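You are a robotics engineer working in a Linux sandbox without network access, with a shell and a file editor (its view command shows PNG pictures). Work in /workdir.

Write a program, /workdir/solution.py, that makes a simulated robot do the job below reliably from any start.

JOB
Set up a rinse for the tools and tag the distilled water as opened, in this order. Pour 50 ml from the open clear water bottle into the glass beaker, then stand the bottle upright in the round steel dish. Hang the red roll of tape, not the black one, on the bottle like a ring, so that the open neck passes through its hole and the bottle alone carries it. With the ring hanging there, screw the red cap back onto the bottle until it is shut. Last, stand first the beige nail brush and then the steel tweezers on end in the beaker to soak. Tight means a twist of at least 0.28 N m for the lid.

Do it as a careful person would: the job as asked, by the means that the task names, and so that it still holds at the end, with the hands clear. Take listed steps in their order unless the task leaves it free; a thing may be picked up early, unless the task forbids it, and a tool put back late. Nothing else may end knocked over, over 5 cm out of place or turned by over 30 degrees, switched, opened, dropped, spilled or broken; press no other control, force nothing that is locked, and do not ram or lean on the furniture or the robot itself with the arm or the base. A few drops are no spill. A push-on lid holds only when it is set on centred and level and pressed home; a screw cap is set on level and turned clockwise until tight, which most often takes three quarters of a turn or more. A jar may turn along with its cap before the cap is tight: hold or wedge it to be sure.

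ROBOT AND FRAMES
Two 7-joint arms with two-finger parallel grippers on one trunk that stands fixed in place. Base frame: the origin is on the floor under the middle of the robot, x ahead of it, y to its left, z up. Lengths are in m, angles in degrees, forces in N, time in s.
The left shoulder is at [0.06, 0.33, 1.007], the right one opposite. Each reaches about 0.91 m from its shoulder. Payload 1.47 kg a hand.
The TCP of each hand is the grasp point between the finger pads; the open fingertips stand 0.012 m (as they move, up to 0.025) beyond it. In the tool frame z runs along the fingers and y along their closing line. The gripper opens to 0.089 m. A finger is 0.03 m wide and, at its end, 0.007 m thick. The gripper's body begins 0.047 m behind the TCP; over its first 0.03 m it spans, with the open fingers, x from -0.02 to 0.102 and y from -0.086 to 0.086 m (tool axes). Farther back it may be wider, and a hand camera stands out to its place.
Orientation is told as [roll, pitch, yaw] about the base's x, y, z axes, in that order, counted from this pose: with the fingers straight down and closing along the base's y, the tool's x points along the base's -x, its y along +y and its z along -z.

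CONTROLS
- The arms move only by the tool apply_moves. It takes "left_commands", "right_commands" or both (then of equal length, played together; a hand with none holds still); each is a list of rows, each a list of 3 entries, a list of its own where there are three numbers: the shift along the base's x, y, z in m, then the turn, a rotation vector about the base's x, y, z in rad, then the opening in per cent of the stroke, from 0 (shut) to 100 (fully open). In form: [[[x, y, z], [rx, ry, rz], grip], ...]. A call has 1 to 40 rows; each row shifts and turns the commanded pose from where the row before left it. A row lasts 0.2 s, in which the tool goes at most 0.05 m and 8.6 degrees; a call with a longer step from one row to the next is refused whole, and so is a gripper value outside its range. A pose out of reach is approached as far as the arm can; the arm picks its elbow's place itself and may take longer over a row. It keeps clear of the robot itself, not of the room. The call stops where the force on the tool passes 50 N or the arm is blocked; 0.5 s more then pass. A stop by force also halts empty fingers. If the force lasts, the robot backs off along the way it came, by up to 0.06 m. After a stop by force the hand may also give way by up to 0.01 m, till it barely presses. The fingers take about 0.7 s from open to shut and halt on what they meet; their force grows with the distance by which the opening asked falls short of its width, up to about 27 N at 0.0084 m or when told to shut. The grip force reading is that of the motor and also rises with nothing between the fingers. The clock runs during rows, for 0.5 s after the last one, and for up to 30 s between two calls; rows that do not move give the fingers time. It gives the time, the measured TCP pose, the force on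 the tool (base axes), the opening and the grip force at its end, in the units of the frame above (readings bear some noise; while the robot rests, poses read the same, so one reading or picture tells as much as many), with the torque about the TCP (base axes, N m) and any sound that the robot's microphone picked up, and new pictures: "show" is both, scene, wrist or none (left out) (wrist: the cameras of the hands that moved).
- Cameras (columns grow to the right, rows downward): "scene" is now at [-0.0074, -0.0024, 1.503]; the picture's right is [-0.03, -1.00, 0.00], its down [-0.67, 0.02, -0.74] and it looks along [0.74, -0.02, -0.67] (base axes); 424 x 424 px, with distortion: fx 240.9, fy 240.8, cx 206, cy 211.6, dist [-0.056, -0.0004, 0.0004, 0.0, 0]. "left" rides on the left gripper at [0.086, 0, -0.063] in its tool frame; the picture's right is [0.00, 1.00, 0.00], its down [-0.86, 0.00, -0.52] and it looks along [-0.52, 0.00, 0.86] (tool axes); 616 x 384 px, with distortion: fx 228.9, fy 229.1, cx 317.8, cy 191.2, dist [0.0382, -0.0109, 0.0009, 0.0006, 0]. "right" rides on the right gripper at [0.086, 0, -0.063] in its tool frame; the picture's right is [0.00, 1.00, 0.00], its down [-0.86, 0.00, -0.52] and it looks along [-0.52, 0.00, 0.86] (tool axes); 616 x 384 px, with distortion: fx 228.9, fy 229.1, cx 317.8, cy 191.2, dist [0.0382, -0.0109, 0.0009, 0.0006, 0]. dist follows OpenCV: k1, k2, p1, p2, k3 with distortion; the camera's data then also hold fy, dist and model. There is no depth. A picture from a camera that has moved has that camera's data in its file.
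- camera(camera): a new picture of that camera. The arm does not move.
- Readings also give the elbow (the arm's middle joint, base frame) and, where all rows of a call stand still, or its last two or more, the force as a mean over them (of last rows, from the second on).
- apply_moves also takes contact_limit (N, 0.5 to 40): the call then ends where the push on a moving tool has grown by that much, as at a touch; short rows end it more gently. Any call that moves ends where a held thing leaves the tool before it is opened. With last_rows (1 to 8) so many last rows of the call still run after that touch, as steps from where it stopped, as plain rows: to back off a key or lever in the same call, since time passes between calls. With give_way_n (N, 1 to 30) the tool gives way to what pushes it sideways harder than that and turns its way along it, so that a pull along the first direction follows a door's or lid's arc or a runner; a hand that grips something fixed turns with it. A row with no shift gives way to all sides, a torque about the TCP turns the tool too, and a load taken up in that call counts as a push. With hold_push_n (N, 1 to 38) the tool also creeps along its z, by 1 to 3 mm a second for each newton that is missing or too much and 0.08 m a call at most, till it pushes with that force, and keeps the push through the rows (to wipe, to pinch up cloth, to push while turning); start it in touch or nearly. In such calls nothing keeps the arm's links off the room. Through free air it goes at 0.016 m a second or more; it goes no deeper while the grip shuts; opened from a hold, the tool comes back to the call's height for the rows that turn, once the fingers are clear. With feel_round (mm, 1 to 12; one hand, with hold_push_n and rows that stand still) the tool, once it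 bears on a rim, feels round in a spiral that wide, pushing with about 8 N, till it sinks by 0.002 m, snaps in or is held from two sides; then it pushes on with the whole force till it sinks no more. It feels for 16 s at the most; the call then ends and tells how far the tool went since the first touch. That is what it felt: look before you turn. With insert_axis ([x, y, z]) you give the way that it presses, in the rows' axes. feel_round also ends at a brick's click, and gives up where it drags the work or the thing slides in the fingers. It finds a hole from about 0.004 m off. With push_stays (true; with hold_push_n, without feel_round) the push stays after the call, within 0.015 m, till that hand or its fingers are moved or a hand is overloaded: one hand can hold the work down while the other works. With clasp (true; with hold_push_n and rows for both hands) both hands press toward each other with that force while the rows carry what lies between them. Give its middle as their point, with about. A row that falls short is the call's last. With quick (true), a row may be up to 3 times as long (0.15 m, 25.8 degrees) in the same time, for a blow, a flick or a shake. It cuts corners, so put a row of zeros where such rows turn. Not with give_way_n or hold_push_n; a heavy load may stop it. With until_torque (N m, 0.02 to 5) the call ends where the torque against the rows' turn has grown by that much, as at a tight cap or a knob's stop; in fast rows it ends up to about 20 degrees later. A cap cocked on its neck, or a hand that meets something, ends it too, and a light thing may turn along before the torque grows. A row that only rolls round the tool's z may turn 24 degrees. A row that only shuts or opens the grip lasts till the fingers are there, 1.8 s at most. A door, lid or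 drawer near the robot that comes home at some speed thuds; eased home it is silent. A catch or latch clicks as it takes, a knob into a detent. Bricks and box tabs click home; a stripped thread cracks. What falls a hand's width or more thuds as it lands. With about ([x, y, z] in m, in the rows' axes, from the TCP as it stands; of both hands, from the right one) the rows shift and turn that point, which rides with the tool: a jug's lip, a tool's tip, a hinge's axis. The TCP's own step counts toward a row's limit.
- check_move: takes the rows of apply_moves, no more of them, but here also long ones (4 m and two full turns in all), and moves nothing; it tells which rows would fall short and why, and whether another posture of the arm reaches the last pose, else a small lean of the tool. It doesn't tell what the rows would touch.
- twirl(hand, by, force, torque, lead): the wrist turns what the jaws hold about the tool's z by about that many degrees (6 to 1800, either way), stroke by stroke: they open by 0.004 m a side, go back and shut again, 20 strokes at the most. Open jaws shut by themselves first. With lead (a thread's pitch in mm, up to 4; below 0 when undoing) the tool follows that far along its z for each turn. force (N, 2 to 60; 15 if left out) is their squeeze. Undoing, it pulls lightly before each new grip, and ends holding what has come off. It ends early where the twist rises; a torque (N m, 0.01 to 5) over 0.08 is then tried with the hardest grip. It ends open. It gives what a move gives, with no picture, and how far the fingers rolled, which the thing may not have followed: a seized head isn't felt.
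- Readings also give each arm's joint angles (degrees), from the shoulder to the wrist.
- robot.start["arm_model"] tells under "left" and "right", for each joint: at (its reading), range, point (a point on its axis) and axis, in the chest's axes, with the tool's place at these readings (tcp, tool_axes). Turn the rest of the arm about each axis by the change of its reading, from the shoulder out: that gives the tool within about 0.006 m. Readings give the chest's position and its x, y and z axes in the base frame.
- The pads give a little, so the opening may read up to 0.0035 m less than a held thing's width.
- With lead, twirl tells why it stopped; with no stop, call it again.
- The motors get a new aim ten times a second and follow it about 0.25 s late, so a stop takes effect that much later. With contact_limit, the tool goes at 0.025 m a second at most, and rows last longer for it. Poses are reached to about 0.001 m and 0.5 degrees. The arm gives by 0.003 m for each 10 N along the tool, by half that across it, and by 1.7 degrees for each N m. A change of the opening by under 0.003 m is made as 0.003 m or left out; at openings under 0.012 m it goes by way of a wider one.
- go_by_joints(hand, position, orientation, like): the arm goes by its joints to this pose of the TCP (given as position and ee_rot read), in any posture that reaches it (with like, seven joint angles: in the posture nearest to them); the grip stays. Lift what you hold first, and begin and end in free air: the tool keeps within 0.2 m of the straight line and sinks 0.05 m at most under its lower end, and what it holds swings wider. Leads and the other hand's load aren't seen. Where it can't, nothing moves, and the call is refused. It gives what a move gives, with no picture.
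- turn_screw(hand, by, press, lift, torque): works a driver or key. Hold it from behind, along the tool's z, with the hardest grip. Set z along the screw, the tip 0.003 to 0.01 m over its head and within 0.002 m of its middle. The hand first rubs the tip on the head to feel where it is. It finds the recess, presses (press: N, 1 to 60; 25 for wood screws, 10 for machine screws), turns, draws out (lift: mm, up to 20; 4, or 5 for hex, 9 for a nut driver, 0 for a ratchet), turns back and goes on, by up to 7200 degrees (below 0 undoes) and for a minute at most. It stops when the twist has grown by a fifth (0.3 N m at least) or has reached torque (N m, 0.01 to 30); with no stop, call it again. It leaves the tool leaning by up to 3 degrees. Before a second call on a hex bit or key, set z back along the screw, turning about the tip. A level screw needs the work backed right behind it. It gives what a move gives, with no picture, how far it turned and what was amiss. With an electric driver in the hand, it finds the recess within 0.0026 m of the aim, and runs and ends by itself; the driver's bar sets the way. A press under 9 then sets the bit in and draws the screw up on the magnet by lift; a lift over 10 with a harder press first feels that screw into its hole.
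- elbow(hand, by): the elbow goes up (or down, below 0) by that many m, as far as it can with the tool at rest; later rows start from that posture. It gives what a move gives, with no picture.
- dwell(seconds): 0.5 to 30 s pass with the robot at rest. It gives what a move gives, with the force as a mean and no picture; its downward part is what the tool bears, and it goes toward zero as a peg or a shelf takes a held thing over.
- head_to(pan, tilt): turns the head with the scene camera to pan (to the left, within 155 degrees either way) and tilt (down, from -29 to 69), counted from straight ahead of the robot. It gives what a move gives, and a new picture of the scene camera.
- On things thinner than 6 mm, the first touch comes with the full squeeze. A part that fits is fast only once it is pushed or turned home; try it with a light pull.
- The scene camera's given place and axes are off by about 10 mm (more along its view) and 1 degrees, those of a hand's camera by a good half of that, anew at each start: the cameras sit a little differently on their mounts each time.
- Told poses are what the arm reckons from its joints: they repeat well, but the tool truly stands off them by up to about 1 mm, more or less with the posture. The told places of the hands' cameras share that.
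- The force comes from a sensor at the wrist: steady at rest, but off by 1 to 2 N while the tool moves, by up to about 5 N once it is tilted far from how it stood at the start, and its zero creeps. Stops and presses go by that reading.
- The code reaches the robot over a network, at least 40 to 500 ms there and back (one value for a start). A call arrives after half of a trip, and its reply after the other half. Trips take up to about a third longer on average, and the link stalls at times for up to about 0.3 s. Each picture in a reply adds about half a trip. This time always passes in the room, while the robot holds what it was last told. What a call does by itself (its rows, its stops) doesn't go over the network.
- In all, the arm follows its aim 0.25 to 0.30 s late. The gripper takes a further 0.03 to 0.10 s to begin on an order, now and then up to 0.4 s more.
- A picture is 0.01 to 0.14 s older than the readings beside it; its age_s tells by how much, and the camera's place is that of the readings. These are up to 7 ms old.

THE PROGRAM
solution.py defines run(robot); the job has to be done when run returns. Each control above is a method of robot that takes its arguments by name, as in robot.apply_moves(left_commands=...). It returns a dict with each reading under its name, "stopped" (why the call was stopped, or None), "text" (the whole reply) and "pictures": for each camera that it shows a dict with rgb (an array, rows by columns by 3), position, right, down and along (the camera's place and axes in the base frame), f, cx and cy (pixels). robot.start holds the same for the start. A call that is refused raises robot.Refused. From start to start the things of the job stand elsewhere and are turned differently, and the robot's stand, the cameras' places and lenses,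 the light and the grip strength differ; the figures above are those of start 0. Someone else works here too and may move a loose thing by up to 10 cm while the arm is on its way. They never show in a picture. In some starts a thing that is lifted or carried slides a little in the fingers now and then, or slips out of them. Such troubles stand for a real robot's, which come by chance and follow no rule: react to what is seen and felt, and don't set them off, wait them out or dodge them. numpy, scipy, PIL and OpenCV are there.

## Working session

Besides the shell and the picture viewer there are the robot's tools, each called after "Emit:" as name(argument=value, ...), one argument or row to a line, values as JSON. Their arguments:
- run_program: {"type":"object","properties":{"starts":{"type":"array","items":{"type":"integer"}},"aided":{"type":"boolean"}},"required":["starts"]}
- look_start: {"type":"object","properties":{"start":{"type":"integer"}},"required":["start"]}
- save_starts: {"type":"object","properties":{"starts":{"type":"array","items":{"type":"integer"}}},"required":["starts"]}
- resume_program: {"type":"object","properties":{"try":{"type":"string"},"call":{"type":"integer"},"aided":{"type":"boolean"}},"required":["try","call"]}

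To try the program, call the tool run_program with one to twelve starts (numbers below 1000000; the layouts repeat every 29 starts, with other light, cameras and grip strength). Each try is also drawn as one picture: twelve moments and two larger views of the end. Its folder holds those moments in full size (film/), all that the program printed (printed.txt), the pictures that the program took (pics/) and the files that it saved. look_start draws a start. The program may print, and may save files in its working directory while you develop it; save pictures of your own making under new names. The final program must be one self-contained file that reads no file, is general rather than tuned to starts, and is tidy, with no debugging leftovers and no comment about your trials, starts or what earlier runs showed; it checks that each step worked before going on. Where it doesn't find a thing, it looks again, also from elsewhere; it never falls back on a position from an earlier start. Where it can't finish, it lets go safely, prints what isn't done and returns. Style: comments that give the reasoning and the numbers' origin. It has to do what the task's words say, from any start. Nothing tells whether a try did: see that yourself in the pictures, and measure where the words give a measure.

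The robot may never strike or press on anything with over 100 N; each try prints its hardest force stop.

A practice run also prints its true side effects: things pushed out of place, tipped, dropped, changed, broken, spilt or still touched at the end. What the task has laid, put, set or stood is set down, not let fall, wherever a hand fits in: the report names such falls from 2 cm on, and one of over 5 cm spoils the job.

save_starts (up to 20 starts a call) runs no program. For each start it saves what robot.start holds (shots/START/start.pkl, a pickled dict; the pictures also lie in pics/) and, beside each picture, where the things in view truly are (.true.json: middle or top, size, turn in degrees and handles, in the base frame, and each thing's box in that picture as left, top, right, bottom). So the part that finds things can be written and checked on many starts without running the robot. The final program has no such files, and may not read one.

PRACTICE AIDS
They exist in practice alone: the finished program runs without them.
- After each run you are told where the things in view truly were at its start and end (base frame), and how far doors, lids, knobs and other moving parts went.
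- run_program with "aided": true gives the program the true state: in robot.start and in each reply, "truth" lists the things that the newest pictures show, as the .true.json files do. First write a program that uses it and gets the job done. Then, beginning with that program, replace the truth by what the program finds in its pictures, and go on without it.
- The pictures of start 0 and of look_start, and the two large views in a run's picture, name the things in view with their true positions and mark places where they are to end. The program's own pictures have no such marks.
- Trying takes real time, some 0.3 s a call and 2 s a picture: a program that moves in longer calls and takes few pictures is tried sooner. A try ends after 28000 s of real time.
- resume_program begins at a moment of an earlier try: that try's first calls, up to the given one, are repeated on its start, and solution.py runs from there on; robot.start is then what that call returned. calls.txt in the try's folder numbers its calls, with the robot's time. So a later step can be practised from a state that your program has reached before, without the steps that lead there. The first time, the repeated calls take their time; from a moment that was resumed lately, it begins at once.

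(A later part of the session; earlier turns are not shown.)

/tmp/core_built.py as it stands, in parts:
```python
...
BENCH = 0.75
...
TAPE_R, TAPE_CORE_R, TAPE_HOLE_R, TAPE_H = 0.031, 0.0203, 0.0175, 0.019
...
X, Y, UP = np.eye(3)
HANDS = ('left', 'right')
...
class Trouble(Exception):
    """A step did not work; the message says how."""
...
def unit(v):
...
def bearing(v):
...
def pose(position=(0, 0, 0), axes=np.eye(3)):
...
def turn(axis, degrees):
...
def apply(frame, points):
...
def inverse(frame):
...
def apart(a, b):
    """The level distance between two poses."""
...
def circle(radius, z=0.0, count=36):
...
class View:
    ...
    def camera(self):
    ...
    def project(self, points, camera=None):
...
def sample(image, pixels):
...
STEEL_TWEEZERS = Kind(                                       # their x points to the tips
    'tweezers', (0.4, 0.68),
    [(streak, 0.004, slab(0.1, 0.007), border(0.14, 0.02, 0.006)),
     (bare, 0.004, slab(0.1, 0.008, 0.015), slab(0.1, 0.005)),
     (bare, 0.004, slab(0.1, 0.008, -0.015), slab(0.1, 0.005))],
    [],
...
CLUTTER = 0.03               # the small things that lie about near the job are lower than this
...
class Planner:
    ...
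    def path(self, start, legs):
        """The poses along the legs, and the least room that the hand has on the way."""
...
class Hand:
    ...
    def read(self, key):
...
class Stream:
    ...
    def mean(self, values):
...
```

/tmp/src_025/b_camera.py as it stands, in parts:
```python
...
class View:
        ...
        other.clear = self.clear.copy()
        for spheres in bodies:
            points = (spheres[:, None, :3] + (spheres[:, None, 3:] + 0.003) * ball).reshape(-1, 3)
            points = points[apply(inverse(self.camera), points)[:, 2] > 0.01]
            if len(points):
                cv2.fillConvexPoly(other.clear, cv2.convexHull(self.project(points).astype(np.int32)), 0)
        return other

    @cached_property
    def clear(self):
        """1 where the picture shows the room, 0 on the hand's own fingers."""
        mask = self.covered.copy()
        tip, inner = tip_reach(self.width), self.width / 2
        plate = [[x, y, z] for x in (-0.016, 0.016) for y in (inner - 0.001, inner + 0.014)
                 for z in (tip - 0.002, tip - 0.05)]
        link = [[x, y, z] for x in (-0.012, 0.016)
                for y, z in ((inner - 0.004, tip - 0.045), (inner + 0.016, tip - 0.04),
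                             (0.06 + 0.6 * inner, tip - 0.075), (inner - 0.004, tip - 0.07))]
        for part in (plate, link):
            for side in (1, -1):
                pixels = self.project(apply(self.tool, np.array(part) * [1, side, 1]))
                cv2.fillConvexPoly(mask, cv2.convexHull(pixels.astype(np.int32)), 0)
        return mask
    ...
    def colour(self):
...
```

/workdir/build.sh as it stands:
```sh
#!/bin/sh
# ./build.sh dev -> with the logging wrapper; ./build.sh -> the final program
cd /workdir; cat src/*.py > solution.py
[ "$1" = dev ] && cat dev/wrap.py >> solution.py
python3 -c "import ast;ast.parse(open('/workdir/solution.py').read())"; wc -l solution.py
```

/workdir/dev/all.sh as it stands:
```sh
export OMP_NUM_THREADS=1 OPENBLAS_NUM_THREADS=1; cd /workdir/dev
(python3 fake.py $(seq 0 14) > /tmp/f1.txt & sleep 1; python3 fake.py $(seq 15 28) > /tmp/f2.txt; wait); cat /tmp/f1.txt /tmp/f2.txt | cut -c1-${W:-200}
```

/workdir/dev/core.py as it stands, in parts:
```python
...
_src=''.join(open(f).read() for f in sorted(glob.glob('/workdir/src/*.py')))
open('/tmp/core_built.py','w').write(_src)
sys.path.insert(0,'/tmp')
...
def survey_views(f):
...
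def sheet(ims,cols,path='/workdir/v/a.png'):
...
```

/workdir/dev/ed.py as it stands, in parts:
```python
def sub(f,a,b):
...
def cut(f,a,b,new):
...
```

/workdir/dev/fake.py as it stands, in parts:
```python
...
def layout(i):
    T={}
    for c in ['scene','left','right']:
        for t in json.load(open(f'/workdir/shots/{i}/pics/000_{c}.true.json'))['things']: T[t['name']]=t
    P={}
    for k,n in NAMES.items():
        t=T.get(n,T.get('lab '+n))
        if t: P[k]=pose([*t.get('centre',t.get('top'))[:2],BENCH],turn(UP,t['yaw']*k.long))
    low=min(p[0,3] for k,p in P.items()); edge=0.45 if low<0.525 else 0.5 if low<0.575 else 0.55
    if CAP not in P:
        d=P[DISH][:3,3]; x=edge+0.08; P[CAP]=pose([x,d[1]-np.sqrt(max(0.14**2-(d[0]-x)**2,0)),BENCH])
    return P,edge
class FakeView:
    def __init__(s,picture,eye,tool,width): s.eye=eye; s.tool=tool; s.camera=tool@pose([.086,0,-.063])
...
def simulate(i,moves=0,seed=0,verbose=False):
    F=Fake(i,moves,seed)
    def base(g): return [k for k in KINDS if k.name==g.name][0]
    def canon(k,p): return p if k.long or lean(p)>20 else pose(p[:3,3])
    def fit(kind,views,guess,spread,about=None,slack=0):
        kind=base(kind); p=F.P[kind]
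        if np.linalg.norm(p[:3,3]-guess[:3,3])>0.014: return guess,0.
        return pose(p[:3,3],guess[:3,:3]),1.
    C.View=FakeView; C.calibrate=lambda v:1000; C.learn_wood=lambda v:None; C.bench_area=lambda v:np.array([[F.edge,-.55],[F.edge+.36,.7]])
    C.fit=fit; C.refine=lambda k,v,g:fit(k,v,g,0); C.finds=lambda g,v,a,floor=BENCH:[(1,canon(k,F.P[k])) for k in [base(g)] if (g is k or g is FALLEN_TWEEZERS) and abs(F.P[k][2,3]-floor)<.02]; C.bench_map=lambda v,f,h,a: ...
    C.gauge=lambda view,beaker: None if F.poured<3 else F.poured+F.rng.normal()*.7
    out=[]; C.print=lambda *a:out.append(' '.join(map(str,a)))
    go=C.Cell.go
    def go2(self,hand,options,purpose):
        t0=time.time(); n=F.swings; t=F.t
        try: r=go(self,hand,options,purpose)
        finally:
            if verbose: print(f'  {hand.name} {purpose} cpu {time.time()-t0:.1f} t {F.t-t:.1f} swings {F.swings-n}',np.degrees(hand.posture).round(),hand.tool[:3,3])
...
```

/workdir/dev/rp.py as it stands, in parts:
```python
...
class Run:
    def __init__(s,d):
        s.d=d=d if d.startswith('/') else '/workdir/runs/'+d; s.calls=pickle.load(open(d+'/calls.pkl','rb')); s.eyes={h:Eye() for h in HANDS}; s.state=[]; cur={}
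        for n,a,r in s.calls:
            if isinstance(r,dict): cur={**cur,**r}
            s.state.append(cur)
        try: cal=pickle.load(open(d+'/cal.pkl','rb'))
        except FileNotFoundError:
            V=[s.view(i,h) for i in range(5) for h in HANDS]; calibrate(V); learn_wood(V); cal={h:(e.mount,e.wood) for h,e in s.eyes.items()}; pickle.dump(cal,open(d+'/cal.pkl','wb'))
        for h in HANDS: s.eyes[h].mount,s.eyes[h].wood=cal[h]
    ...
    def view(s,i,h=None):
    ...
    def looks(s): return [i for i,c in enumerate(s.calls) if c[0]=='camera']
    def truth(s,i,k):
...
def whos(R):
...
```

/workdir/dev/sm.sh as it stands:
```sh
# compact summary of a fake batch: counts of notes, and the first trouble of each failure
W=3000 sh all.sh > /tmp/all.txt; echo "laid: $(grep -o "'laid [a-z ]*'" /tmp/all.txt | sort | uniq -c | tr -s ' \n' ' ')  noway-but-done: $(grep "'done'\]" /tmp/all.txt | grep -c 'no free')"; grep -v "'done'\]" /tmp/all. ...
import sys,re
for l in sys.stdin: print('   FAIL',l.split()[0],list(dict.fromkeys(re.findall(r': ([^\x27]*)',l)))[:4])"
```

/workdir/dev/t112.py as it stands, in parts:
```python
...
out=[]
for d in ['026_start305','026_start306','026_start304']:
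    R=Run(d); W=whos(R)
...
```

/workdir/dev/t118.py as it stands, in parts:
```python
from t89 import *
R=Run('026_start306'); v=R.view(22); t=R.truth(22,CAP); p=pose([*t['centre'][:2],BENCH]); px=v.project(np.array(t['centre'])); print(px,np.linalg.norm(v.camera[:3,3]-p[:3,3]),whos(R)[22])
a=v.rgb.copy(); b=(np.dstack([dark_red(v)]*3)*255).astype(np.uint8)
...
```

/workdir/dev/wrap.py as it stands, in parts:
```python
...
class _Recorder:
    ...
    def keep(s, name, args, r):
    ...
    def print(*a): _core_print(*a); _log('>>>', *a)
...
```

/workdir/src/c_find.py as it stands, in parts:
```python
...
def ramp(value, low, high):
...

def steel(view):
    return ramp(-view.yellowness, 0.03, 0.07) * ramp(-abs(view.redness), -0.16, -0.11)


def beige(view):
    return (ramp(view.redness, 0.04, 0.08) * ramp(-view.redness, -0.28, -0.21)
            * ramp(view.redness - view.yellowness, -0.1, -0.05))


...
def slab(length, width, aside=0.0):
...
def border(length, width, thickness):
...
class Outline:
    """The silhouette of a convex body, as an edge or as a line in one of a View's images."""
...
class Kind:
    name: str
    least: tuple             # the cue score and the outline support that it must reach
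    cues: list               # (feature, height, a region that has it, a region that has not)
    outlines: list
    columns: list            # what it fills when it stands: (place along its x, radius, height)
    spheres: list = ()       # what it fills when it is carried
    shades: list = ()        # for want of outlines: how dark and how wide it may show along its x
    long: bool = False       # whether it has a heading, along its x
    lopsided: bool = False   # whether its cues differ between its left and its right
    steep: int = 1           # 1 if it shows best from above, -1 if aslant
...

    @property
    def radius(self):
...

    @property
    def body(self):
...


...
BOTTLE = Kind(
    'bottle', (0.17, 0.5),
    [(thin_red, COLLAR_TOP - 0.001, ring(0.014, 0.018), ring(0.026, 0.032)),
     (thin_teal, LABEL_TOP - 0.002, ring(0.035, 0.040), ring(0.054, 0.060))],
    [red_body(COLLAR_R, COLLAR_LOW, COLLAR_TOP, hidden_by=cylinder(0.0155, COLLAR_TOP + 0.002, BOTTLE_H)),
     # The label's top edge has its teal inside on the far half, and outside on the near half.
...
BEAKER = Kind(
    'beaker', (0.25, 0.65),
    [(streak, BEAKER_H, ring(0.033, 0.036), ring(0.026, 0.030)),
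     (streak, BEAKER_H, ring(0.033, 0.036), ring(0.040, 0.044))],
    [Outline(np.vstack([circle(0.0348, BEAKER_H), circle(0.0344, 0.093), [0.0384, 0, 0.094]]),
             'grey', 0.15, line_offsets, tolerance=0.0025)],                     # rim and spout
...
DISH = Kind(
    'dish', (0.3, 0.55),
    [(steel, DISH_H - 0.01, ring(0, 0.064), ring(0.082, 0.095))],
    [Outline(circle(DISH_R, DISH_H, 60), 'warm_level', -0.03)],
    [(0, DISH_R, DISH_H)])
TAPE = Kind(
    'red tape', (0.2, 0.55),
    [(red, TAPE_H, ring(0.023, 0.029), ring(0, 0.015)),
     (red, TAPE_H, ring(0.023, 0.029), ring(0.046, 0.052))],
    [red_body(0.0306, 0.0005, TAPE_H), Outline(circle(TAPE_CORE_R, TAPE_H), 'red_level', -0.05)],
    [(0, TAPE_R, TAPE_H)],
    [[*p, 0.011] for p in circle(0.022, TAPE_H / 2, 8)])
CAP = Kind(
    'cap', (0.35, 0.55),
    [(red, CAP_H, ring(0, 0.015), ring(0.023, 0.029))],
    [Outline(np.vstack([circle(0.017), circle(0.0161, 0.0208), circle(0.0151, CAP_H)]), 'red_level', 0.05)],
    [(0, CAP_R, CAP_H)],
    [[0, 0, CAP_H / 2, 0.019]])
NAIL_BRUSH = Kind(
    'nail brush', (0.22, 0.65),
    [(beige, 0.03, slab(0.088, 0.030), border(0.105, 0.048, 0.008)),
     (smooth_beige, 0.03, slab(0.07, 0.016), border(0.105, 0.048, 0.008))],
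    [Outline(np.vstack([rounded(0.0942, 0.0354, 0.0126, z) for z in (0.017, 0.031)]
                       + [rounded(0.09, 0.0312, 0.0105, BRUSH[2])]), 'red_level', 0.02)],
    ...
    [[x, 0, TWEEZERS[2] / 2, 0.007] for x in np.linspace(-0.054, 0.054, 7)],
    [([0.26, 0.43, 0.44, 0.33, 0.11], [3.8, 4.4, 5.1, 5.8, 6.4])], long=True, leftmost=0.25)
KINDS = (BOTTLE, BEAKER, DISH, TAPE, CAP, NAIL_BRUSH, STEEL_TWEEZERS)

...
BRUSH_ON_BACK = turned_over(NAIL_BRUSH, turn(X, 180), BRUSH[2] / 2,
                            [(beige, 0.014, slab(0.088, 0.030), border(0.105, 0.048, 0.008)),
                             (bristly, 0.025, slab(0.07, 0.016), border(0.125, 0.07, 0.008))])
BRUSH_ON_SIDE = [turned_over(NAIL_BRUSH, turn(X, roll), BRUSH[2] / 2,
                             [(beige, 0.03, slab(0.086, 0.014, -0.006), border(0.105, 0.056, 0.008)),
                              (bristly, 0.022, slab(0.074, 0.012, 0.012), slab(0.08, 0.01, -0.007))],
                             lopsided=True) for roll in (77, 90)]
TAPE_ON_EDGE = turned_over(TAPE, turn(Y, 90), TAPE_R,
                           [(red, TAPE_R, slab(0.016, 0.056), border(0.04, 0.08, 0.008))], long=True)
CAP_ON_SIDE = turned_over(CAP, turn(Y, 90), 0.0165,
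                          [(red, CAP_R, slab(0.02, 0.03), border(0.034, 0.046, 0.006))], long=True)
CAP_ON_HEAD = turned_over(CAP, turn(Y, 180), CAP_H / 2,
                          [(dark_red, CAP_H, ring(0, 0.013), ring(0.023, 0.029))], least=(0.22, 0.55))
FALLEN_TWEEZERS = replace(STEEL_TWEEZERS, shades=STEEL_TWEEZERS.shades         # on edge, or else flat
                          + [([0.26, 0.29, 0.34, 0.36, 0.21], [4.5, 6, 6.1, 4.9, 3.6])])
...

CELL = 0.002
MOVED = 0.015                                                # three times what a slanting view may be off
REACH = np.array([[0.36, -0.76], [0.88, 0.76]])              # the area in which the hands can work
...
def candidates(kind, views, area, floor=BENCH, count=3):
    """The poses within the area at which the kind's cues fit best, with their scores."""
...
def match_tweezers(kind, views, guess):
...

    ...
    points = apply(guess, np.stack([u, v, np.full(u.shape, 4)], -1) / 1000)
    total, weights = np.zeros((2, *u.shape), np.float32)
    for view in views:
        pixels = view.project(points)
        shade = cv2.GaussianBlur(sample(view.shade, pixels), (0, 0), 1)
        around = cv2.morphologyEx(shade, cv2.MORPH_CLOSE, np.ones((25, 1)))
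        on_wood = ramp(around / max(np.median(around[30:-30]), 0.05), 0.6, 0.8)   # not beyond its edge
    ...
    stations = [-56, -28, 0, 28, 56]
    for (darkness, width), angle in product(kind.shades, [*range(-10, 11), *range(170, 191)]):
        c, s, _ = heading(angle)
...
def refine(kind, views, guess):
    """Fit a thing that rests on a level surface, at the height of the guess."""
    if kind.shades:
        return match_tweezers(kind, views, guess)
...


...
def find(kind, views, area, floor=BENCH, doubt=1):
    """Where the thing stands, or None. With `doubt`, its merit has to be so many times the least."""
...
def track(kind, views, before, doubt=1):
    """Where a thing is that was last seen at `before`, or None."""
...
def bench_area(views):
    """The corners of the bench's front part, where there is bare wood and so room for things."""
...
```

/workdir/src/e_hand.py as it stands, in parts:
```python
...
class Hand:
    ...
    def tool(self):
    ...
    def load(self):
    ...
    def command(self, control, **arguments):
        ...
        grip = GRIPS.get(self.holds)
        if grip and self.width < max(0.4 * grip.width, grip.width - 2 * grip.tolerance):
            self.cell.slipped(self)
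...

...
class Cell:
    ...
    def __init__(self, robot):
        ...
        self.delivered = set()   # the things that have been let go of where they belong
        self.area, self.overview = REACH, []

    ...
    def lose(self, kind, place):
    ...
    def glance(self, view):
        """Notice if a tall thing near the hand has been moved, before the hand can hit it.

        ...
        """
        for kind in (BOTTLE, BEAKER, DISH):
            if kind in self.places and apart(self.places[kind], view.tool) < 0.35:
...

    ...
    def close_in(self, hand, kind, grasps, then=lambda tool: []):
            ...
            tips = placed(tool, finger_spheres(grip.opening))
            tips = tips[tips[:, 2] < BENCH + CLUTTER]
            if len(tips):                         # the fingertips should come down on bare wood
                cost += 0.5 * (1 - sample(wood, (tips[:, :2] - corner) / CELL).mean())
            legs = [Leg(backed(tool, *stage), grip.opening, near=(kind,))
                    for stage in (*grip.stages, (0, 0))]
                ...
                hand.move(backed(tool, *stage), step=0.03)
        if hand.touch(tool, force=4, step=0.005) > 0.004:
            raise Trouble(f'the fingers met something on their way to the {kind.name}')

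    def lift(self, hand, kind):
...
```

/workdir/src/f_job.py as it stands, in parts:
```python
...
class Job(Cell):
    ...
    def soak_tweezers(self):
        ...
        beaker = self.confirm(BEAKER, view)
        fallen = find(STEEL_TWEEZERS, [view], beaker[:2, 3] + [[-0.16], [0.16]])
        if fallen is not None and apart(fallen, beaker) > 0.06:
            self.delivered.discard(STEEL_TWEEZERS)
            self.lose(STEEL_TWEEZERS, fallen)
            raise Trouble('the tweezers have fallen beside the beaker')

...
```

```bash
cd /workdir/dev; export OMP_NUM_THREADS=1 OPENBLAS_NUM_THREADS=1; cat > t120.py <<'EOF'
from rp import *
S=[]
for d in ['026_start304','026_start305','026_start306','026_start307']:
    R=Run(d)
    for i in R.looks():
        t=R.truth(i,STEEL_TWEEZERS)
        if t and t['centre'][2]<.76 and i>14: S.append((R,i,pose([*t['centre'][:2],BENCH],turn(UP,t['yaw'])),t['tilt']))
R=Run('027_start309'); S+=[(R,i,pose([.574,-.346,BENCH],turn(UP,83)),90) for i in (250,253,257,260)]
for d,ii,p in (('027_start308',(230,233,235),(.578,-.188,63)),('027_start310',(270,276,278),(.596,-.454,-70)),('027_start311',(240,243,245),(.497,-.475,-79))):
    R=Run(d); S+=[(R,i,pose([p[0],p[1],BENCH],turn(UP,p[2])),-1) for i in ii]
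u,w=np.meshgrid(np.arange(-80,81),np.arange(-14,15)); out=[]; keep=[]
for R,i,p,tilt in S:
    v=R.view(i); c=v.camera[:3,3]-p[:3,3]; px=v.project(apply(p,np.stack([u,w,np.full(u.shape,4)],-1)/1000))
    if np.linalg.norm(c)>.45 or unit(c)[2]<.75 or sample(v.clear,px).mean()<.9 or apply(inverse(v.camera),p[:3,3])[2]<.05: continue
    keep.append((R.d,i,p,tilt))
    col=v.colour; tint=(col[...,0]-col[...,2])/(col[...,0]+col[...,2]+.1)
    a=sample(v.rgb,px); b=np.clip(-sample(tint,px)*800+40,0,255); s=np.clip(255-sample(v.shade,px)*200,0,255)
    im=cv2.resize(np.vstack([a,np.dstack([b]*3),np.dstack([s]*3)]).astype(np.uint8),None,fx=1.6,fy=1.6); cv2.putText(im,f'{R.d[-3:]} {i} t{tilt} d{np.linalg.norm(c):.2f}',(2,10),0,.4,(255,0,0)); out.append(im)
pickle.dump(keep,open('flat.pkl','wb')); print(len(out)); sheet(out[:36],6)
EOF
python3 t120.py
```

```text
26
```

View /workdir/v/a.png

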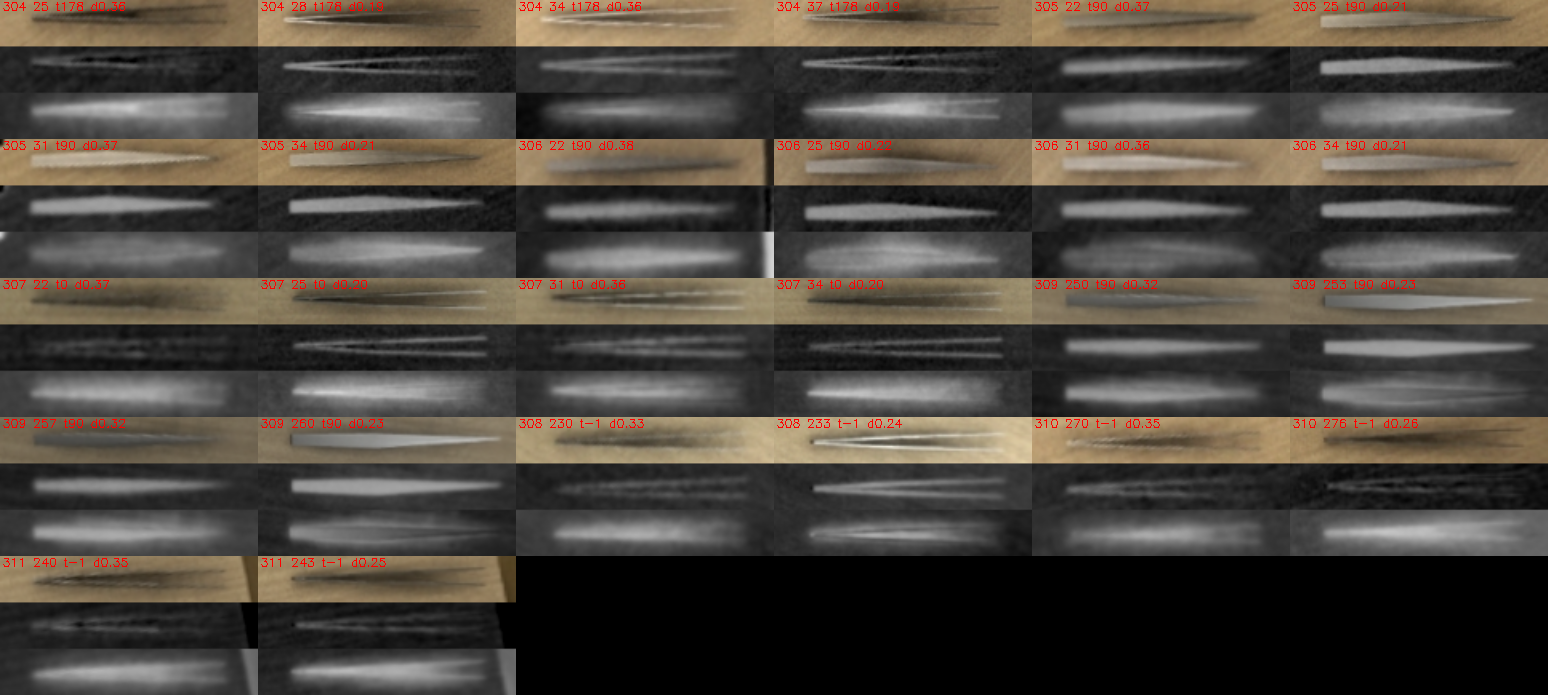

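```bash
cd /workdir/dev; export OMP_NUM_THREADS=1 OPENBLAS_NUM_THREADS=1; cat > /tmp/e1.py <<'EOF'
from ed import *
sub('b_camera.py','''    @cached_property
    def thin_dark(self):''','''    @cached_property
    def warmth(self):
        """1 on wood and about 0.7 on steel, however bright either is."""
        return 1 + 2 * self.warm_level / (self.colour[..., 0] + self.colour[..., 2] + 0.1)

    @cached_property
    def thin_dark(self):''')
sub('c_find.py','''    shades: list = ()        # for want of outlines: how dark and how wide it may show along its x''',
'''    shading: tuple = ()      # for want of outlines: an image, and how dark and wide it shows along its x''')
sub('c_find.py','''    [([0.26, 0.43, 0.44, 0.33, 0.11], [3.8, 4.4, 5.1, 5.8, 6.4])], long=True, leftmost=0.25)''',
'''    ('shade', [0.26, 0.43, 0.44, 0.33, 0.11], [3.8, 4.4, 5.1, 5.8, 6.4]), long=True, leftmost=0.25)''')
cut('c_find.py','FALLEN_TWEEZERS = replace','CELL = 0.002','''FLAT_TWEEZERS = replace(STEEL_TWEEZERS, cues=[(steel, 0.004, slab(0.09, 0.006), border(0.14, 0.016, 0.006))],
                        shading=('warmth', [0.3, 0.33, 0.33, 0.27, 0.12], [3, 3.4, 3.3, 2.3, 1.5]))
GUISES = {NAIL_BRUSH: (NAIL_BRUSH, BRUSH_ON_BACK, *BRUSH_ON_SIDE), TAPE: (TAPE, TAPE_ON_EDGE),
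          CAP: (CAP, CAP_ON_SIDE, CAP_ON_HEAD), STEEL_TWEEZERS: (STEEL_TWEEZERS, FLAT_TWEEZERS)}

''')
sub('c_find.py','''    total, weights = np.zeros((2, *u.shape), np.float32)
    for view in views:
        pixels = view.project(points)
        shade = cv2.GaussianBlur(sample(view.shade, pixels), (0, 0), 1)''','''    total, weights = np.zeros((2, *u.shape), np.float32)
    image, darkness, width = kind.shading
    for view in views:
        pixels = view.project(points)
        shade = cv2.GaussianBlur(sample(getattr(view, image), pixels), (0, 0), 1)''')
sub('c_find.py','''    for (darkness, width), angle in product(kind.shades, [*range(-10, 11), *range(170, 191)]):''','''    for angle in [*range(-10, 11), *range(170, 191)]:''')
sub('c_find.py','''    if kind.shades:''','''    if kind.shading:''')
sub('e_hand.py','''self.width < max(0.4 * grip.width, grip.width - 2 * grip.tolerance)''','''self.width < max(grip.width - 2 * grip.tolerance, 0.001)''')
sub('f_job.py','''        fallen = find(STEEL_TWEEZERS, [view], beaker[:2, 3] + [[-0.16], [0.16]])
        if fallen is not None and apart(fallen, beaker) > 0.06:
            self.delivered.discard(STEEL_TWEEZERS)
            self.lose(STEEL_TWEEZERS, fallen)
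            raise Trouble('the tweezers have fallen beside the beaker')''','''        for guise in GUISES[STEEL_TWEEZERS]:
            fallen = find(guise, [view], beaker[:2, 3] + [[-0.16], [0.16]])
            if fallen is not None and apart(fallen, beaker) > 0.06:
                self.delivered.discard(STEEL_TWEEZERS)
                self.lose(STEEL_TWEEZERS, fallen)
                raise Trouble('the tweezers have fallen beside the beaker')''')
EOF
PYTHONPATH=. python3 /tmp/e1.py; sed -i 's/(g is k or g is FALLEN_TWEEZERS)/g is k/' fake.py; cat > t121.py <<'EOF'
from rp import *
from scipy.optimize import least_squares
K=pickle.load(open('flat.pkl','rb')); RR={}; M=[]
u,w=np.meshgrid(np.arange(-80,81),np.arange(-20,21))
for d,i,p,tilt in K:
    R=RR.setdefault(d,Run(d)); v=R.view(i); o=[]
    for g in GUISES[STEEL_TWEEZERS]:
        sc,gu=candidates(g,[v],p[:2,3]+[[-.1],[.1]],count=1)[0]; q,s=refine(g,[v],gu); e=apply(inverse(p),q[:3,3])*1000
        o.append(f'c{sc:.2f} s{s:.2f} e({e[0]:.0f},{e[1]:.0f}) h{(bearing(q[:3,0])-bearing(p[:3,0])+180)%360-180:.0f}')
    print(d[-3:],i,tilt,o)
    if tilt==90: M.append(1-cv2.GaussianBlur(sample(v.warmth,v.project(apply(q,np.stack([u,w,np.full(u.shape,4)],-1)/1000))),(0,0),1))
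m=np.mean(M,0); st=[-56,-28,0,28,56]
r=least_squares(lambda x:(np.interp(u,[-65,*st,64],[0,*x[:5],0])*np.exp(-.5*(w/np.interp(u,st,x[5:10]))**2)+x[10]-m).ravel(),[.3]*5+[3]*5+[0]); print(r.x)
EOF
python3 t121.py
```

```text
304 25 178 ['c0.83 s0.89 e(-1,-5) h-1', 'c0.52 s0.00 e(-131,-29) h94']
304 28 178 ['c0.74 s0.90 e(-2,-4) h-1', 'c0.80 s0.00 e(-89,-51) h166']
304 34 178 ['c0.79 s0.90 e(-2,-4) h-1', 'c0.74 s0.00 e(-2,-103) h-35']
304 37 178 ['c0.65 s0.87 e(-1,-4) h-1', 'c0.61 s0.00 e(-64,-94) h-68']
305 22 90 ['c0.72 s0.86 e(-3,-1) h179', 'c0.82 s0.89 e(-0,-3) h-2']
305 25 90 ['c0.55 s0.86 e(-3,-2) h179', 'c0.95 s0.90 e(-1,-2) h-1']
305 31 90 ['c0.47 s0.62 e(-2,-1) h179', 'c0.98 s0.91 e(-0,-2) h-1']
305 34 90 ['c0.57 s0.85 e(-2,-3) h179', 'c0.94 s0.90 e(-1,-2) h-1']
306 22 90 ['c0.78 s0.89 e(-3,2) h178', 'c0.86 s0.88 e(-1,1) h-1']
306 25 90 ['c0.60 s0.71 e(0,2) h179', 'c0.96 s0.90 e(-1,2) h-0']
306 31 90 ['c0.50 s0.54 e(-2,0) h178', 'c0.95 s0.91 e(-1,1) h-0']
306 34 90 ['c0.46 s0.80 e(-0,1) h179', 'c0.96 s0.91 e(-0,1) h-0']
307 22 0 ['c0.74 s0.93 e(-1,-1) h1', 'c0.00 s0.00 e(-30,-0) h-178']
307 25 0 ['c0.66 s0.90 e(0,-2) h0', 'c0.45 s0.00 e(42,83) h-100']
307 31 0 ['c0.80 s0.92 e(-1,-2) h1', 'c0.46 s0.00 e(24,88) h-52']
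307 34 0 ['c0.72 s0.91 e(0,-1) h0', 'c0.61 s0.00 e(82,114) h-94']
309 250 90 ['c0.64 s0.83 e(-1,-0) h0', 'c0.90 s0.93 e(2,-1) h0']
309 253 90 ['c0.47 s0.34 e(-14,-0) h0', 'c0.98 s0.85 e(4,-0) h0']
309 257 90 ['c0.70 s0.86 e(-2,0) h0', 'c0.88 s0.95 e(2,-1) h0']
309 260 90 ['c0.47 s0.29 e(-13,-0) h-1', 'c0.98 s0.85 e(3,-0) h0']
308 230 -1 ['c0.74 s0.92 e(2,-1) h0', 'c0.58 s0.00 e(25,117) h12']
308 233 -1 ['c0.82 s0.88 e(-0,0) h0', 'c0.65 s0.26 e(6,3) h3']
310 270 -1 ['c0.63 s0.92 e(2,1) h-1', 'c0.17 s0.00 e(-4,3) h2']
310 276 -1 ['c0.67 s0.92 e(0,0) h0', 'c0.27 s0.00 e(125,22) h-169']
311 240 -1 ['c0.76 s0.92 e(1,1) h-1', 'c0.49 s0.00 e(-124,-99) h-97']
311 243 -1 ['c0.57 s0.91 e(1,0) h0', 'c0.17 s0.00 e(103,105) h-102']
[ 0.3   0.3   0.3   0.26  0.12  3.09  3.72  3.71  2.56  2.08 -0.01]
```

```bash
cd /workdir/dev; export OMP_NUM_THREADS=1 OPENBLAS_NUM_THREADS=1; cat > /tmp/e1.py <<'EOF'
from ed import *
cut('c_find.py','FLAT_TWEEZERS = replace','GUISES = ','''FLAT_TWEEZERS = replace(STEEL_TWEEZERS, least=(0.3, 0.68),
                        cues=[(steel, 0.004, slab(0.09, 0.006), border(0.14, 0.016, 0.006))],
                        shading=('warmth', [0.3, 0.3, 0.3, 0.26, 0.12], [3.1, 3.7, 3.7, 2.6, 2.1]))
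''')
sub('c_find.py','''def steel(view):''','''def black(view):
    return ramp(-view.grey, -0.5, -0.35) * ramp(-view.yellowness, 0, 0.05)


def steel(view):''')
sub('c_find.py','''CAP = Kind(
''','''BLACK_TAPE = replace(                                        # it is only ever in the way
    TAPE, name='black tape', least=(0.4, 0.55),
    cues=[(black, *cue[1:]) for cue in TAPE.cues],
    outlines=[Outline(TAPE.body, 'grey', -0.1), Outline(circle(TAPE_CORE_R, TAPE_H), 'grey', 0.1)])
CAP = Kind(
''')
EOF
PYTHONPATH=. python3 /tmp/e1.py; cat > t122.py <<'EOF'
from rp import *
# the black tape in the survey and in close views; false flat tweezers anywhere
for d in sorted(glob.glob('/workdir/runs/02[0157]_start*'))[int(sys.argv[1])::2]:
    R=Run(d); W=whos(R); V=[R.view(i,h) for i in range(1,5) for h in HANDS]; area=bench_area(V)
    C_=[(s,)+refine(BLACK_TAPE,V,g) for s,g in candidates(BLACK_TAPE,V,area)]
    p=C_[0][1]; o=[]; ff=[]
    for i in R.looks():
        v=R.view(i)
        if 'close_in' in W[i] and apart(v.tool,p)<.35:
            q=track(BLACK_TAPE,[v],p,2); o.append('-' if q is None else f'{1000*apart(p,q):.0f}')
        if 'soak_' in W[i] and 'watch' in W[i]: ff.append(max(refine(FLAT_TWEEZERS,[v],g)[1] for s,g in candidates(FLAT_TWEEZERS,[v],area)))
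    print(d[-12:],[f'c{s:.2f} s{su:.2f} {q[0,3]-area[0,0]:.3f},{q[1,3]:.3f}' for s,q,su in C_[:2]],' '.join(o),'flat',np.round(ff,2),round(max(refine(FLAT_TWEEZERS,V,g)[1] for s,g in candidates(FLAT_TWEEZERS,V,area)),2),flush=True)
EOF
python3 t122.py 0 > /tmp/a0 & python3 t122.py 1 > /tmp/a1; wait; cat /tmp/a0 /tmp/a1
```

```text
020_start248 ['c0.22 s0.24 0.360,-0.042', 'c0.21 s0.20 0.316,0.419'] 3 - - - - flat [0. 0.] 0.0
020_start250 ['c0.25 s0.25 0.317,0.425', 'c0.22 s0.24 0.309,0.360'] - - flat [0. 0.] 0.0
020_start252 ['c0.20 s0.24 0.310,0.359', 'c0.18 s0.21 0.312,0.500'] - - - - flat [0.55 0.  ] 0.0
020_start254 ['c0.21 s0.32 0.358,-0.093', 'c0.18 s0.29 0.307,0.310'] 2 - - 3 - flat [0. 0.] 0.0
021_start258 ['c0.27 s0.19 0.319,0.363', 'c0.24 s0.22 0.311,0.310'] - - flat [0. 0.] 0.0
021_start260 ['c0.23 s0.21 0.315,0.424', 'c0.22 s0.25 0.307,0.361'] - - flat [0. 0.] 0.0
025_start300 ['c0.21 s0.30 0.359,-0.093', 'c0.16 s0.14 0.351,0.422'] 5 - - - - - - - - - - - - - - - - - - - - flat [] 0.0
025_start302 ['c0.21 s0.22 0.312,0.551', 'c0.20 s0.13 0.188,0.310'] - - flat [0. 0.] 0.0
027_start308 ['c0.22 s0.21 0.318,0.423', 'c0.21 s0.22 0.310,0.359'] - - - - - - flat [0. 0. 0.] 0.0
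027_start310 ['c0.24 s0.18 0.316,0.418', 'c0.21 s0.24 0.307,0.360'] - - flat [0. 0. 0.] 0.0Traceback (most recent call last):
  File "/workdir/dev/t122.py", line 1, in <module>
    from rp import *
  File "/workdir/dev/rp.py", line 1, in <module>
    from core import *
  File "/workdir/dev/core.py", line 7, in <module>
    np.set_printoptions(precision=2,suppress=True,linewidth=180)
    ^^
NameError: name 'np' is not defined
```

```bash
cd /workdir/dev; export OMP_NUM_THREADS=1 OPENBLAS_NUM_THREADS=1; sed -i "s|open('/tmp/core_built.py','w').write(_src)|open(f'/tmp/cb{os.getpid()}','w').write(_src); os.replace(f'/tmp/cb{os.getpid()}','/tmp/core_built.py')|" core.py; cat > t123.py <<'EOF'
from rp import *
for d in sorted(glob.glob('/workdir/runs/02[0157]_start*'))[::3]:
    R=Run(d); V=[R.view(i,h) for i in range(1,5) for h in HANDS]; area=bench_area(V); p=pose([area[0,0]+.125,.46,BENCH]); 
    p,s=refine(BLACK_TAPE,V[:4:2],p)
    o=[]
    for v in V[:6:2]:
        o.append(' '.join('%.2f/%.2f'%tuple(np.median(sample(im,v.project(apply(p,circle(r,z))))) for im in (v.grey,v.yellowness)) for r,z in ((.008,TAPE_H),(.0175,TAPE_H),(.026,TAPE_H),(.049,TAPE_H))))
    print(d[-3:],f'{s:.2f}',p[:2,3],' | '.join(o))
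EOF
python3 t123.py; grep -n TAPE_ ../src/a_base.py
```

```text
248 1.00 [0.63 0.46] 0.63/-0.01 0.78/-0.01 0.59/-0.09 1.23/-0.01 | 0.61/-0.01 0.74/-0.02 0.56/-0.10 1.16/-0.01 | 0.31/0.03 0.70/-0.02 0.49/-0.07 1.10/-0.01
251 1.00 [0.63 0.46] 0.61/-0.00 0.80/-0.02 0.48/-0.11 1.18/-0.01 | 0.57/-0.01 0.72/-0.02 0.44/-0.09 1.00/-0.02 | 0.30/0.05 0.70/-0.03 0.43/-0.09 1.09/-0.01
254 0.12 [0.57 0.46] 1.28/-0.02 1.27/-0.02 1.29/-0.02 1.29/-0.02 | 1.08/-0.02 1.19/-0.02 0.71/-0.02 1.24/-0.02 | 1.16/-0.01 1.15/-0.01 1.17/-0.01 1.16/-0.01
259 0.07 [0.63 0.46] 1.23/-0.01 1.23/-0.01 1.24/-0.01 1.16/-0.01 | 1.25/-0.02 1.25/-0.01 1.26/-0.02 1.19/-0.01 | 1.07/-0.01 1.13/-0.01 1.17/-0.01 1.17/-0.01
300 0.08 [0.58 0.46] 1.37/-0.01 1.35/-0.01 1.35/-0.01 1.33/-0.01 | 1.20/-0.01 1.15/-0.01 1.10/-0.01 0.96/-0.01 | 1.22/-0.00 1.22/-0.00 1.19/-0.00 1.20/-0.00
303 1.00 [0.63 0.46] 0.57/-0.01 0.70/-0.01 0.46/-0.09 1.09/-0.01 | 0.58/-0.02 0.78/-0.02 0.49/-0.08 1.06/-0.01 | 0.28/0.03 0.67/-0.02 0.45/-0.07 1.08/-0.00
310 1.00 [0.63 0.46] 0.64/-0.01 0.78/-0.02 0.54/-0.10 1.19/-0.02 | 0.57/-0.01 0.74/-0.02 0.55/-0.10 1.13/-0.02 | 0.36/0.03 0.79/-0.03 0.52/-0.08 1.23/-0.01
28:TAPE_R, TAPE_CORE_R, TAPE_HOLE_R, TAPE_H = 0.031, 0.0203, 0.0175, 0.019
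```

```bash
cd /workdir/dev; export OMP_NUM_THREADS=1 OPENBLAS_NUM_THREADS=1; cat > /tmp/e1.py <<'EOF'
from ed import *
cut('c_find.py','def black(view):','def beige(','''def steel(view):
    return ramp(-view.yellowness, 0.03, 0.07) * ramp(-abs(view.redness), -0.16, -0.11)


def black(view):
    """Black tape has the tint of steel, and half the brightness of wood."""
    return steel(view) * ramp(-view.grey, -0.8, -0.65)


''')
EOF
PYTHONPATH=. python3 /tmp/e1.py; python3 t122.py 0 > /tmp/a0 & python3 t122.py 1 > /tmp/a1; wait; cat /tmp/a0 /tmp/a1
```

```text
020_start248 ['c0.79 s0.95 0.125,0.459', 'c0.48 s0.17 0.315,0.412'] 1 1 1 - flat [0. 0.] 0.0
020_start250 ['c0.85 s0.99 0.126,0.460', 'c0.38 s0.21 0.317,0.417'] 2 2 - - flat [0. 0.] 0.0
020_start252 ['c0.83 s0.94 0.127,0.459', 'c0.39 s0.20 0.317,0.414'] 1 2 - - flat [0.55 0.  ] 0.0
020_start254 ['c0.86 s1.00 0.125,0.410', 'c0.45 s0.18 0.318,0.360'] 1 1 2 - flat [0. 0.] 0.0
021_start258 ['c0.84 s0.95 0.127,0.409', 'c0.47 s0.18 0.319,0.359'] 1 1 1 - 1 2 flat [0. 0.] 0.0
021_start260 ['c0.88 s0.99 0.125,0.460', 'c0.45 s0.18 0.315,0.414'] 2 1 0 0 flat [0. 0.] 0.0
025_start300 ['c0.84 s1.00 0.124,0.409', 'c0.45 s0.16 0.315,0.365'] 1 1 0 0 - 0 0 0 - 1 1 0 - 0 0 0 - 1 0 0 - 1 0 0 - 1 flat [] 0.0
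025_start302 ['c0.81 s0.98 0.126,0.509', 'c0.43 s0.20 0.318,0.466'] 0 1 0 - flat [0. 0.] 0.0
027_start308 ['c0.85 s0.99 0.127,0.459', 'c0.38 s0.18 0.318,0.409'] 2 2 2 2 3 3 flat [0. 0. 0.] 0.0
027_start310 ['c0.85 s0.99 0.125,0.460', 'c0.46 s0.18 0.315,0.410'] - - 1 1 flat [0. 0. 0.] 0.0
020_start249 ['c0.85 s1.00 0.124,0.460', 'c0.46 s0.19 0.316,0.408'] 1 1 - - flat [0. 0.] 0.0
020_start251 ['c0.86 s0.98 0.126,0.459', 'c0.41 s0.18 0.317,0.409'] 2 2 - - flat [0. 0.] 0.0
020_start253 ['c0.84 s1.00 0.125,0.460', 'c0.39 s0.17 0.318,0.415'] 1 1 0 - flat [0. 0.] 0.0
020_start257 ['c0.79 s0.96 0.127,0.510', 'c0.43 s0.17 0.317,0.460'] 2 2 1 2 4 - flat [0. 0.] 0.0
021_start259 ['c0.82 s1.00 0.125,0.510', 'c0.39 s0.18 0.316,0.463'] 2 1 - - flat [0. 0.] 0.0
021_start261 ['c0.86 s0.98 0.126,0.460', 'c0.36 s0.19 0.318,0.416'] 1 2 1 1 flat [0. 0.] 0.0
025_start301 ['c0.82 s1.00 0.125,0.460', 'c0.37 s0.18 0.316,0.412'] 1 2 1 - flat [0.41 0.  ] 0.0
025_start303 ['c0.80 s1.00 0.127,0.459', 'c0.41 s0.16 0.319,0.412'] 1 2 0 - flat [0. 0.] 0.0
027_start309 ['c0.86 s0.99 0.125,0.459', 'c0.40 s0.18 0.316,0.410'] - 1 1 3 3 4 4 5 5 5 5 5 6 7 6 6 6 6 6 3 3 5 5 6 7 6 6 6 6 6 7 flat [0.92 0.95 0.95 0.95 0.94 0.95 0.94 0.95] 0.0
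027_start311 ['c0.85 s1.00 0.125,0.460', 'c0.42 s0.20 0.318,0.412'] 2 3 3 4 - - flat [0. 0. 0.] 0.0
```

```bash
cd /workdir/dev; export OMP_NUM_THREADS=1 OPENBLAS_NUM_THREADS=1; cat > /tmp/e1.py <<'EOF'
from ed import *
sub('c_find.py','KINDS = (BOTTLE, BEAKER, DISH, TAPE, CAP, NAIL_BRUSH, STEEL_TWEEZERS)','KINDS = (BOTTLE, BEAKER, DISH, TAPE, CAP, NAIL_BRUSH, STEEL_TWEEZERS, BLACK_TAPE)')
sub('e_hand.py','''        """Notice if a tall thing near the hand has been moved, before the hand can hit it.''','''        """Notice if an obstacle near the hand has been moved, before the hand can hit it.''')
sub('e_hand.py','for kind in (BOTTLE, BEAKER, DISH):','for kind in (BOTTLE, BEAKER, DISH, BLACK_TAPE):')
sub('e_hand.py','''            tips = tips[tips[:, 2] < BENCH + CLUTTER]
            if len(tips):                         # the fingertips should come down on bare wood
                cost += 0.5 * (1 - sample(wood, (tips[:, :2] - corner) / CELL).mean())
''','''            tips = tips[(tips[:, 2] < BENCH + CLUTTER) & (tips[:, 0] > self.area[0, 0] + 0.005)]
            if len(tips):                         # the fingertips should come down on bare wood
                cost += 1 - sample(wood, (tips[:, :2] - corner) / CELL).mean()
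            cost += 1.5 * sum(apart(tool, other) < 0.015 and abs(tool[:3, 1] @ other[:3, 1]) > 0.85
                              for other in self.blocked)
''')
sub('e_hand.py','''> 0.004:
            raise Trouble(f'the fingers met something on their way to the {kind.name}')''','''> 0.004:
            self.blocked.append(tool)
            raise Trouble(f'the fingers met something on their way to the {kind.name}')''')
sub('e_hand.py','''        self.area, self.overview = REACH, []''','''        self.blocked = []        # the grasps on whose way the fingers met something
        self.area, self.overview = REACH, []''')
EOF
PYTHONPATH=. python3 /tmp/e1.py; python3 - <<'EOF'
from core import *
cal=pickle.load(open('cal2.pkl','rb')); print(list(cal)[:3],len(cal)); B={}
for f in cal:
    try: L,V=survey_views(f)
    except Exception as e: print(f,e); continue
    V=V[2:]; area=bench_area(V); p=find(BLACK_TAPE,V,area); n=int(f.split('start')[-1].split('/')[0])%29
    if p is not None: B[n]=p[:2,3].round(3).tolist()
    else: print('missing',f)
print(sorted(B.items())); json.dump(B,open('black.json','w'))
EOF
```

```text
['../runs/006_start29/log.pkl', '../runs/006_start30/log.pkl', '../runs/006_start31/log.pkl'] 12
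[(0, [0.625, 0.459]), (1, [0.625, 0.459]), (2, [0.575, 0.458]), (3, [0.626, 0.409]), (4, [0.575, 0.46]), (5, [0.625, 0.408]), (6, [0.626, 0.459]), (7, [0.625, 0.459]), (8, [0.626, 0.459]), (9, [0.675, 0.408]), (10, [0.576, 0.409]), (11, [0.626, 0.458])]
```

```bash
cd /workdir/dev; export OMP_NUM_THREADS=1 OPENBLAS_NUM_THREADS=1; python3 - <<'EOF'
from rp import *
B={int(k):v for k,v in json.load(open('black.json')).items()}
for d in sorted(glob.glob('/workdir/runs/0[12]*_start*'))[::-1]:
    n=int(d.split('start')[-1])%29
    if n in B or not os.path.exists(d+'/calls.pkl'): continue
    try:
        R=Run(d); V=[R.view(i,h) for i in range(1,5) for h in HANDS]
    except Exception as e: continue
    p=find(BLACK_TAPE,V,bench_area(V))
    if p is not None: B[n]=p[:2,3].round(3).tolist()
    else: print('missing',d)
print(sorted(B.items()),len(B)); json.dump(B,open('black.json','w'))
s=open('fake.py').read()
s=s.replace("    return P,edge\n","    P[BLACK_TAPE]=pose([*json.load(open('/workdir/dev/black.json')).get(str(i),[edge+.125,.9]),BENCH])\n    return P,edge\n",1)
open('fake.py','w').write(s)
EOF
sh sm.sh; R=3 sh sm.sh; R=7 S=1 sh sm.sh
```

```text
[(0, [0.625, 0.459]), (1, [0.625, 0.459]), (2, [0.575, 0.458]), (3, [0.626, 0.409]), (4, [0.575, 0.46]), (5, [0.625, 0.408]), (6, [0.626, 0.459]), (7, [0.625, 0.459]), (8, [0.626, 0.459]), (9, [0.675, 0.408]), (10, [0.576, 0.409]), (11, [0.626, 0.458]), (12, [0.626, 0.509]), (13, [0.625, 0.459]), (14, [0.624, 0.511]), (15, [0.625, 0.51]), (16, [0.625, 0.46]), (17, [0.626, 0.459]), (18, [0.625, 0.459]), (19, [0.625, 0.459]), (20, [0.625, 0.46]), (21, [0.575, 0.46]), (22, [0.575, 0.41]), (23, [0.624, 0.459]), (24, [0.576, 0.459]), (25, [0.625, 0.51]), (26, [0.675, 0.409]), (27, [0.625, 0.51]), (28, [0.625, 0.46])] 29
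laid:  1 'laid bottle' 1 'laid tweezers'   noway-but-done: 0
laid:  1 'laid bottle' 1 'laid cap' 4 'laid dish' 1 'laid red tape' 1 'laid tweezers'   noway-but-done: 0
laid:  1 'laid cap' 9 'laid dish' 3 'laid nail brush' 1 'laid red tape' 2 'laid tweezers'   noway-but-done: 0
```

```bash
cd /workdir; ./build.sh dev; rm -rf /tmp/src_028; cp -r src /tmp/src_028
```

```text
2418 solution.py
```

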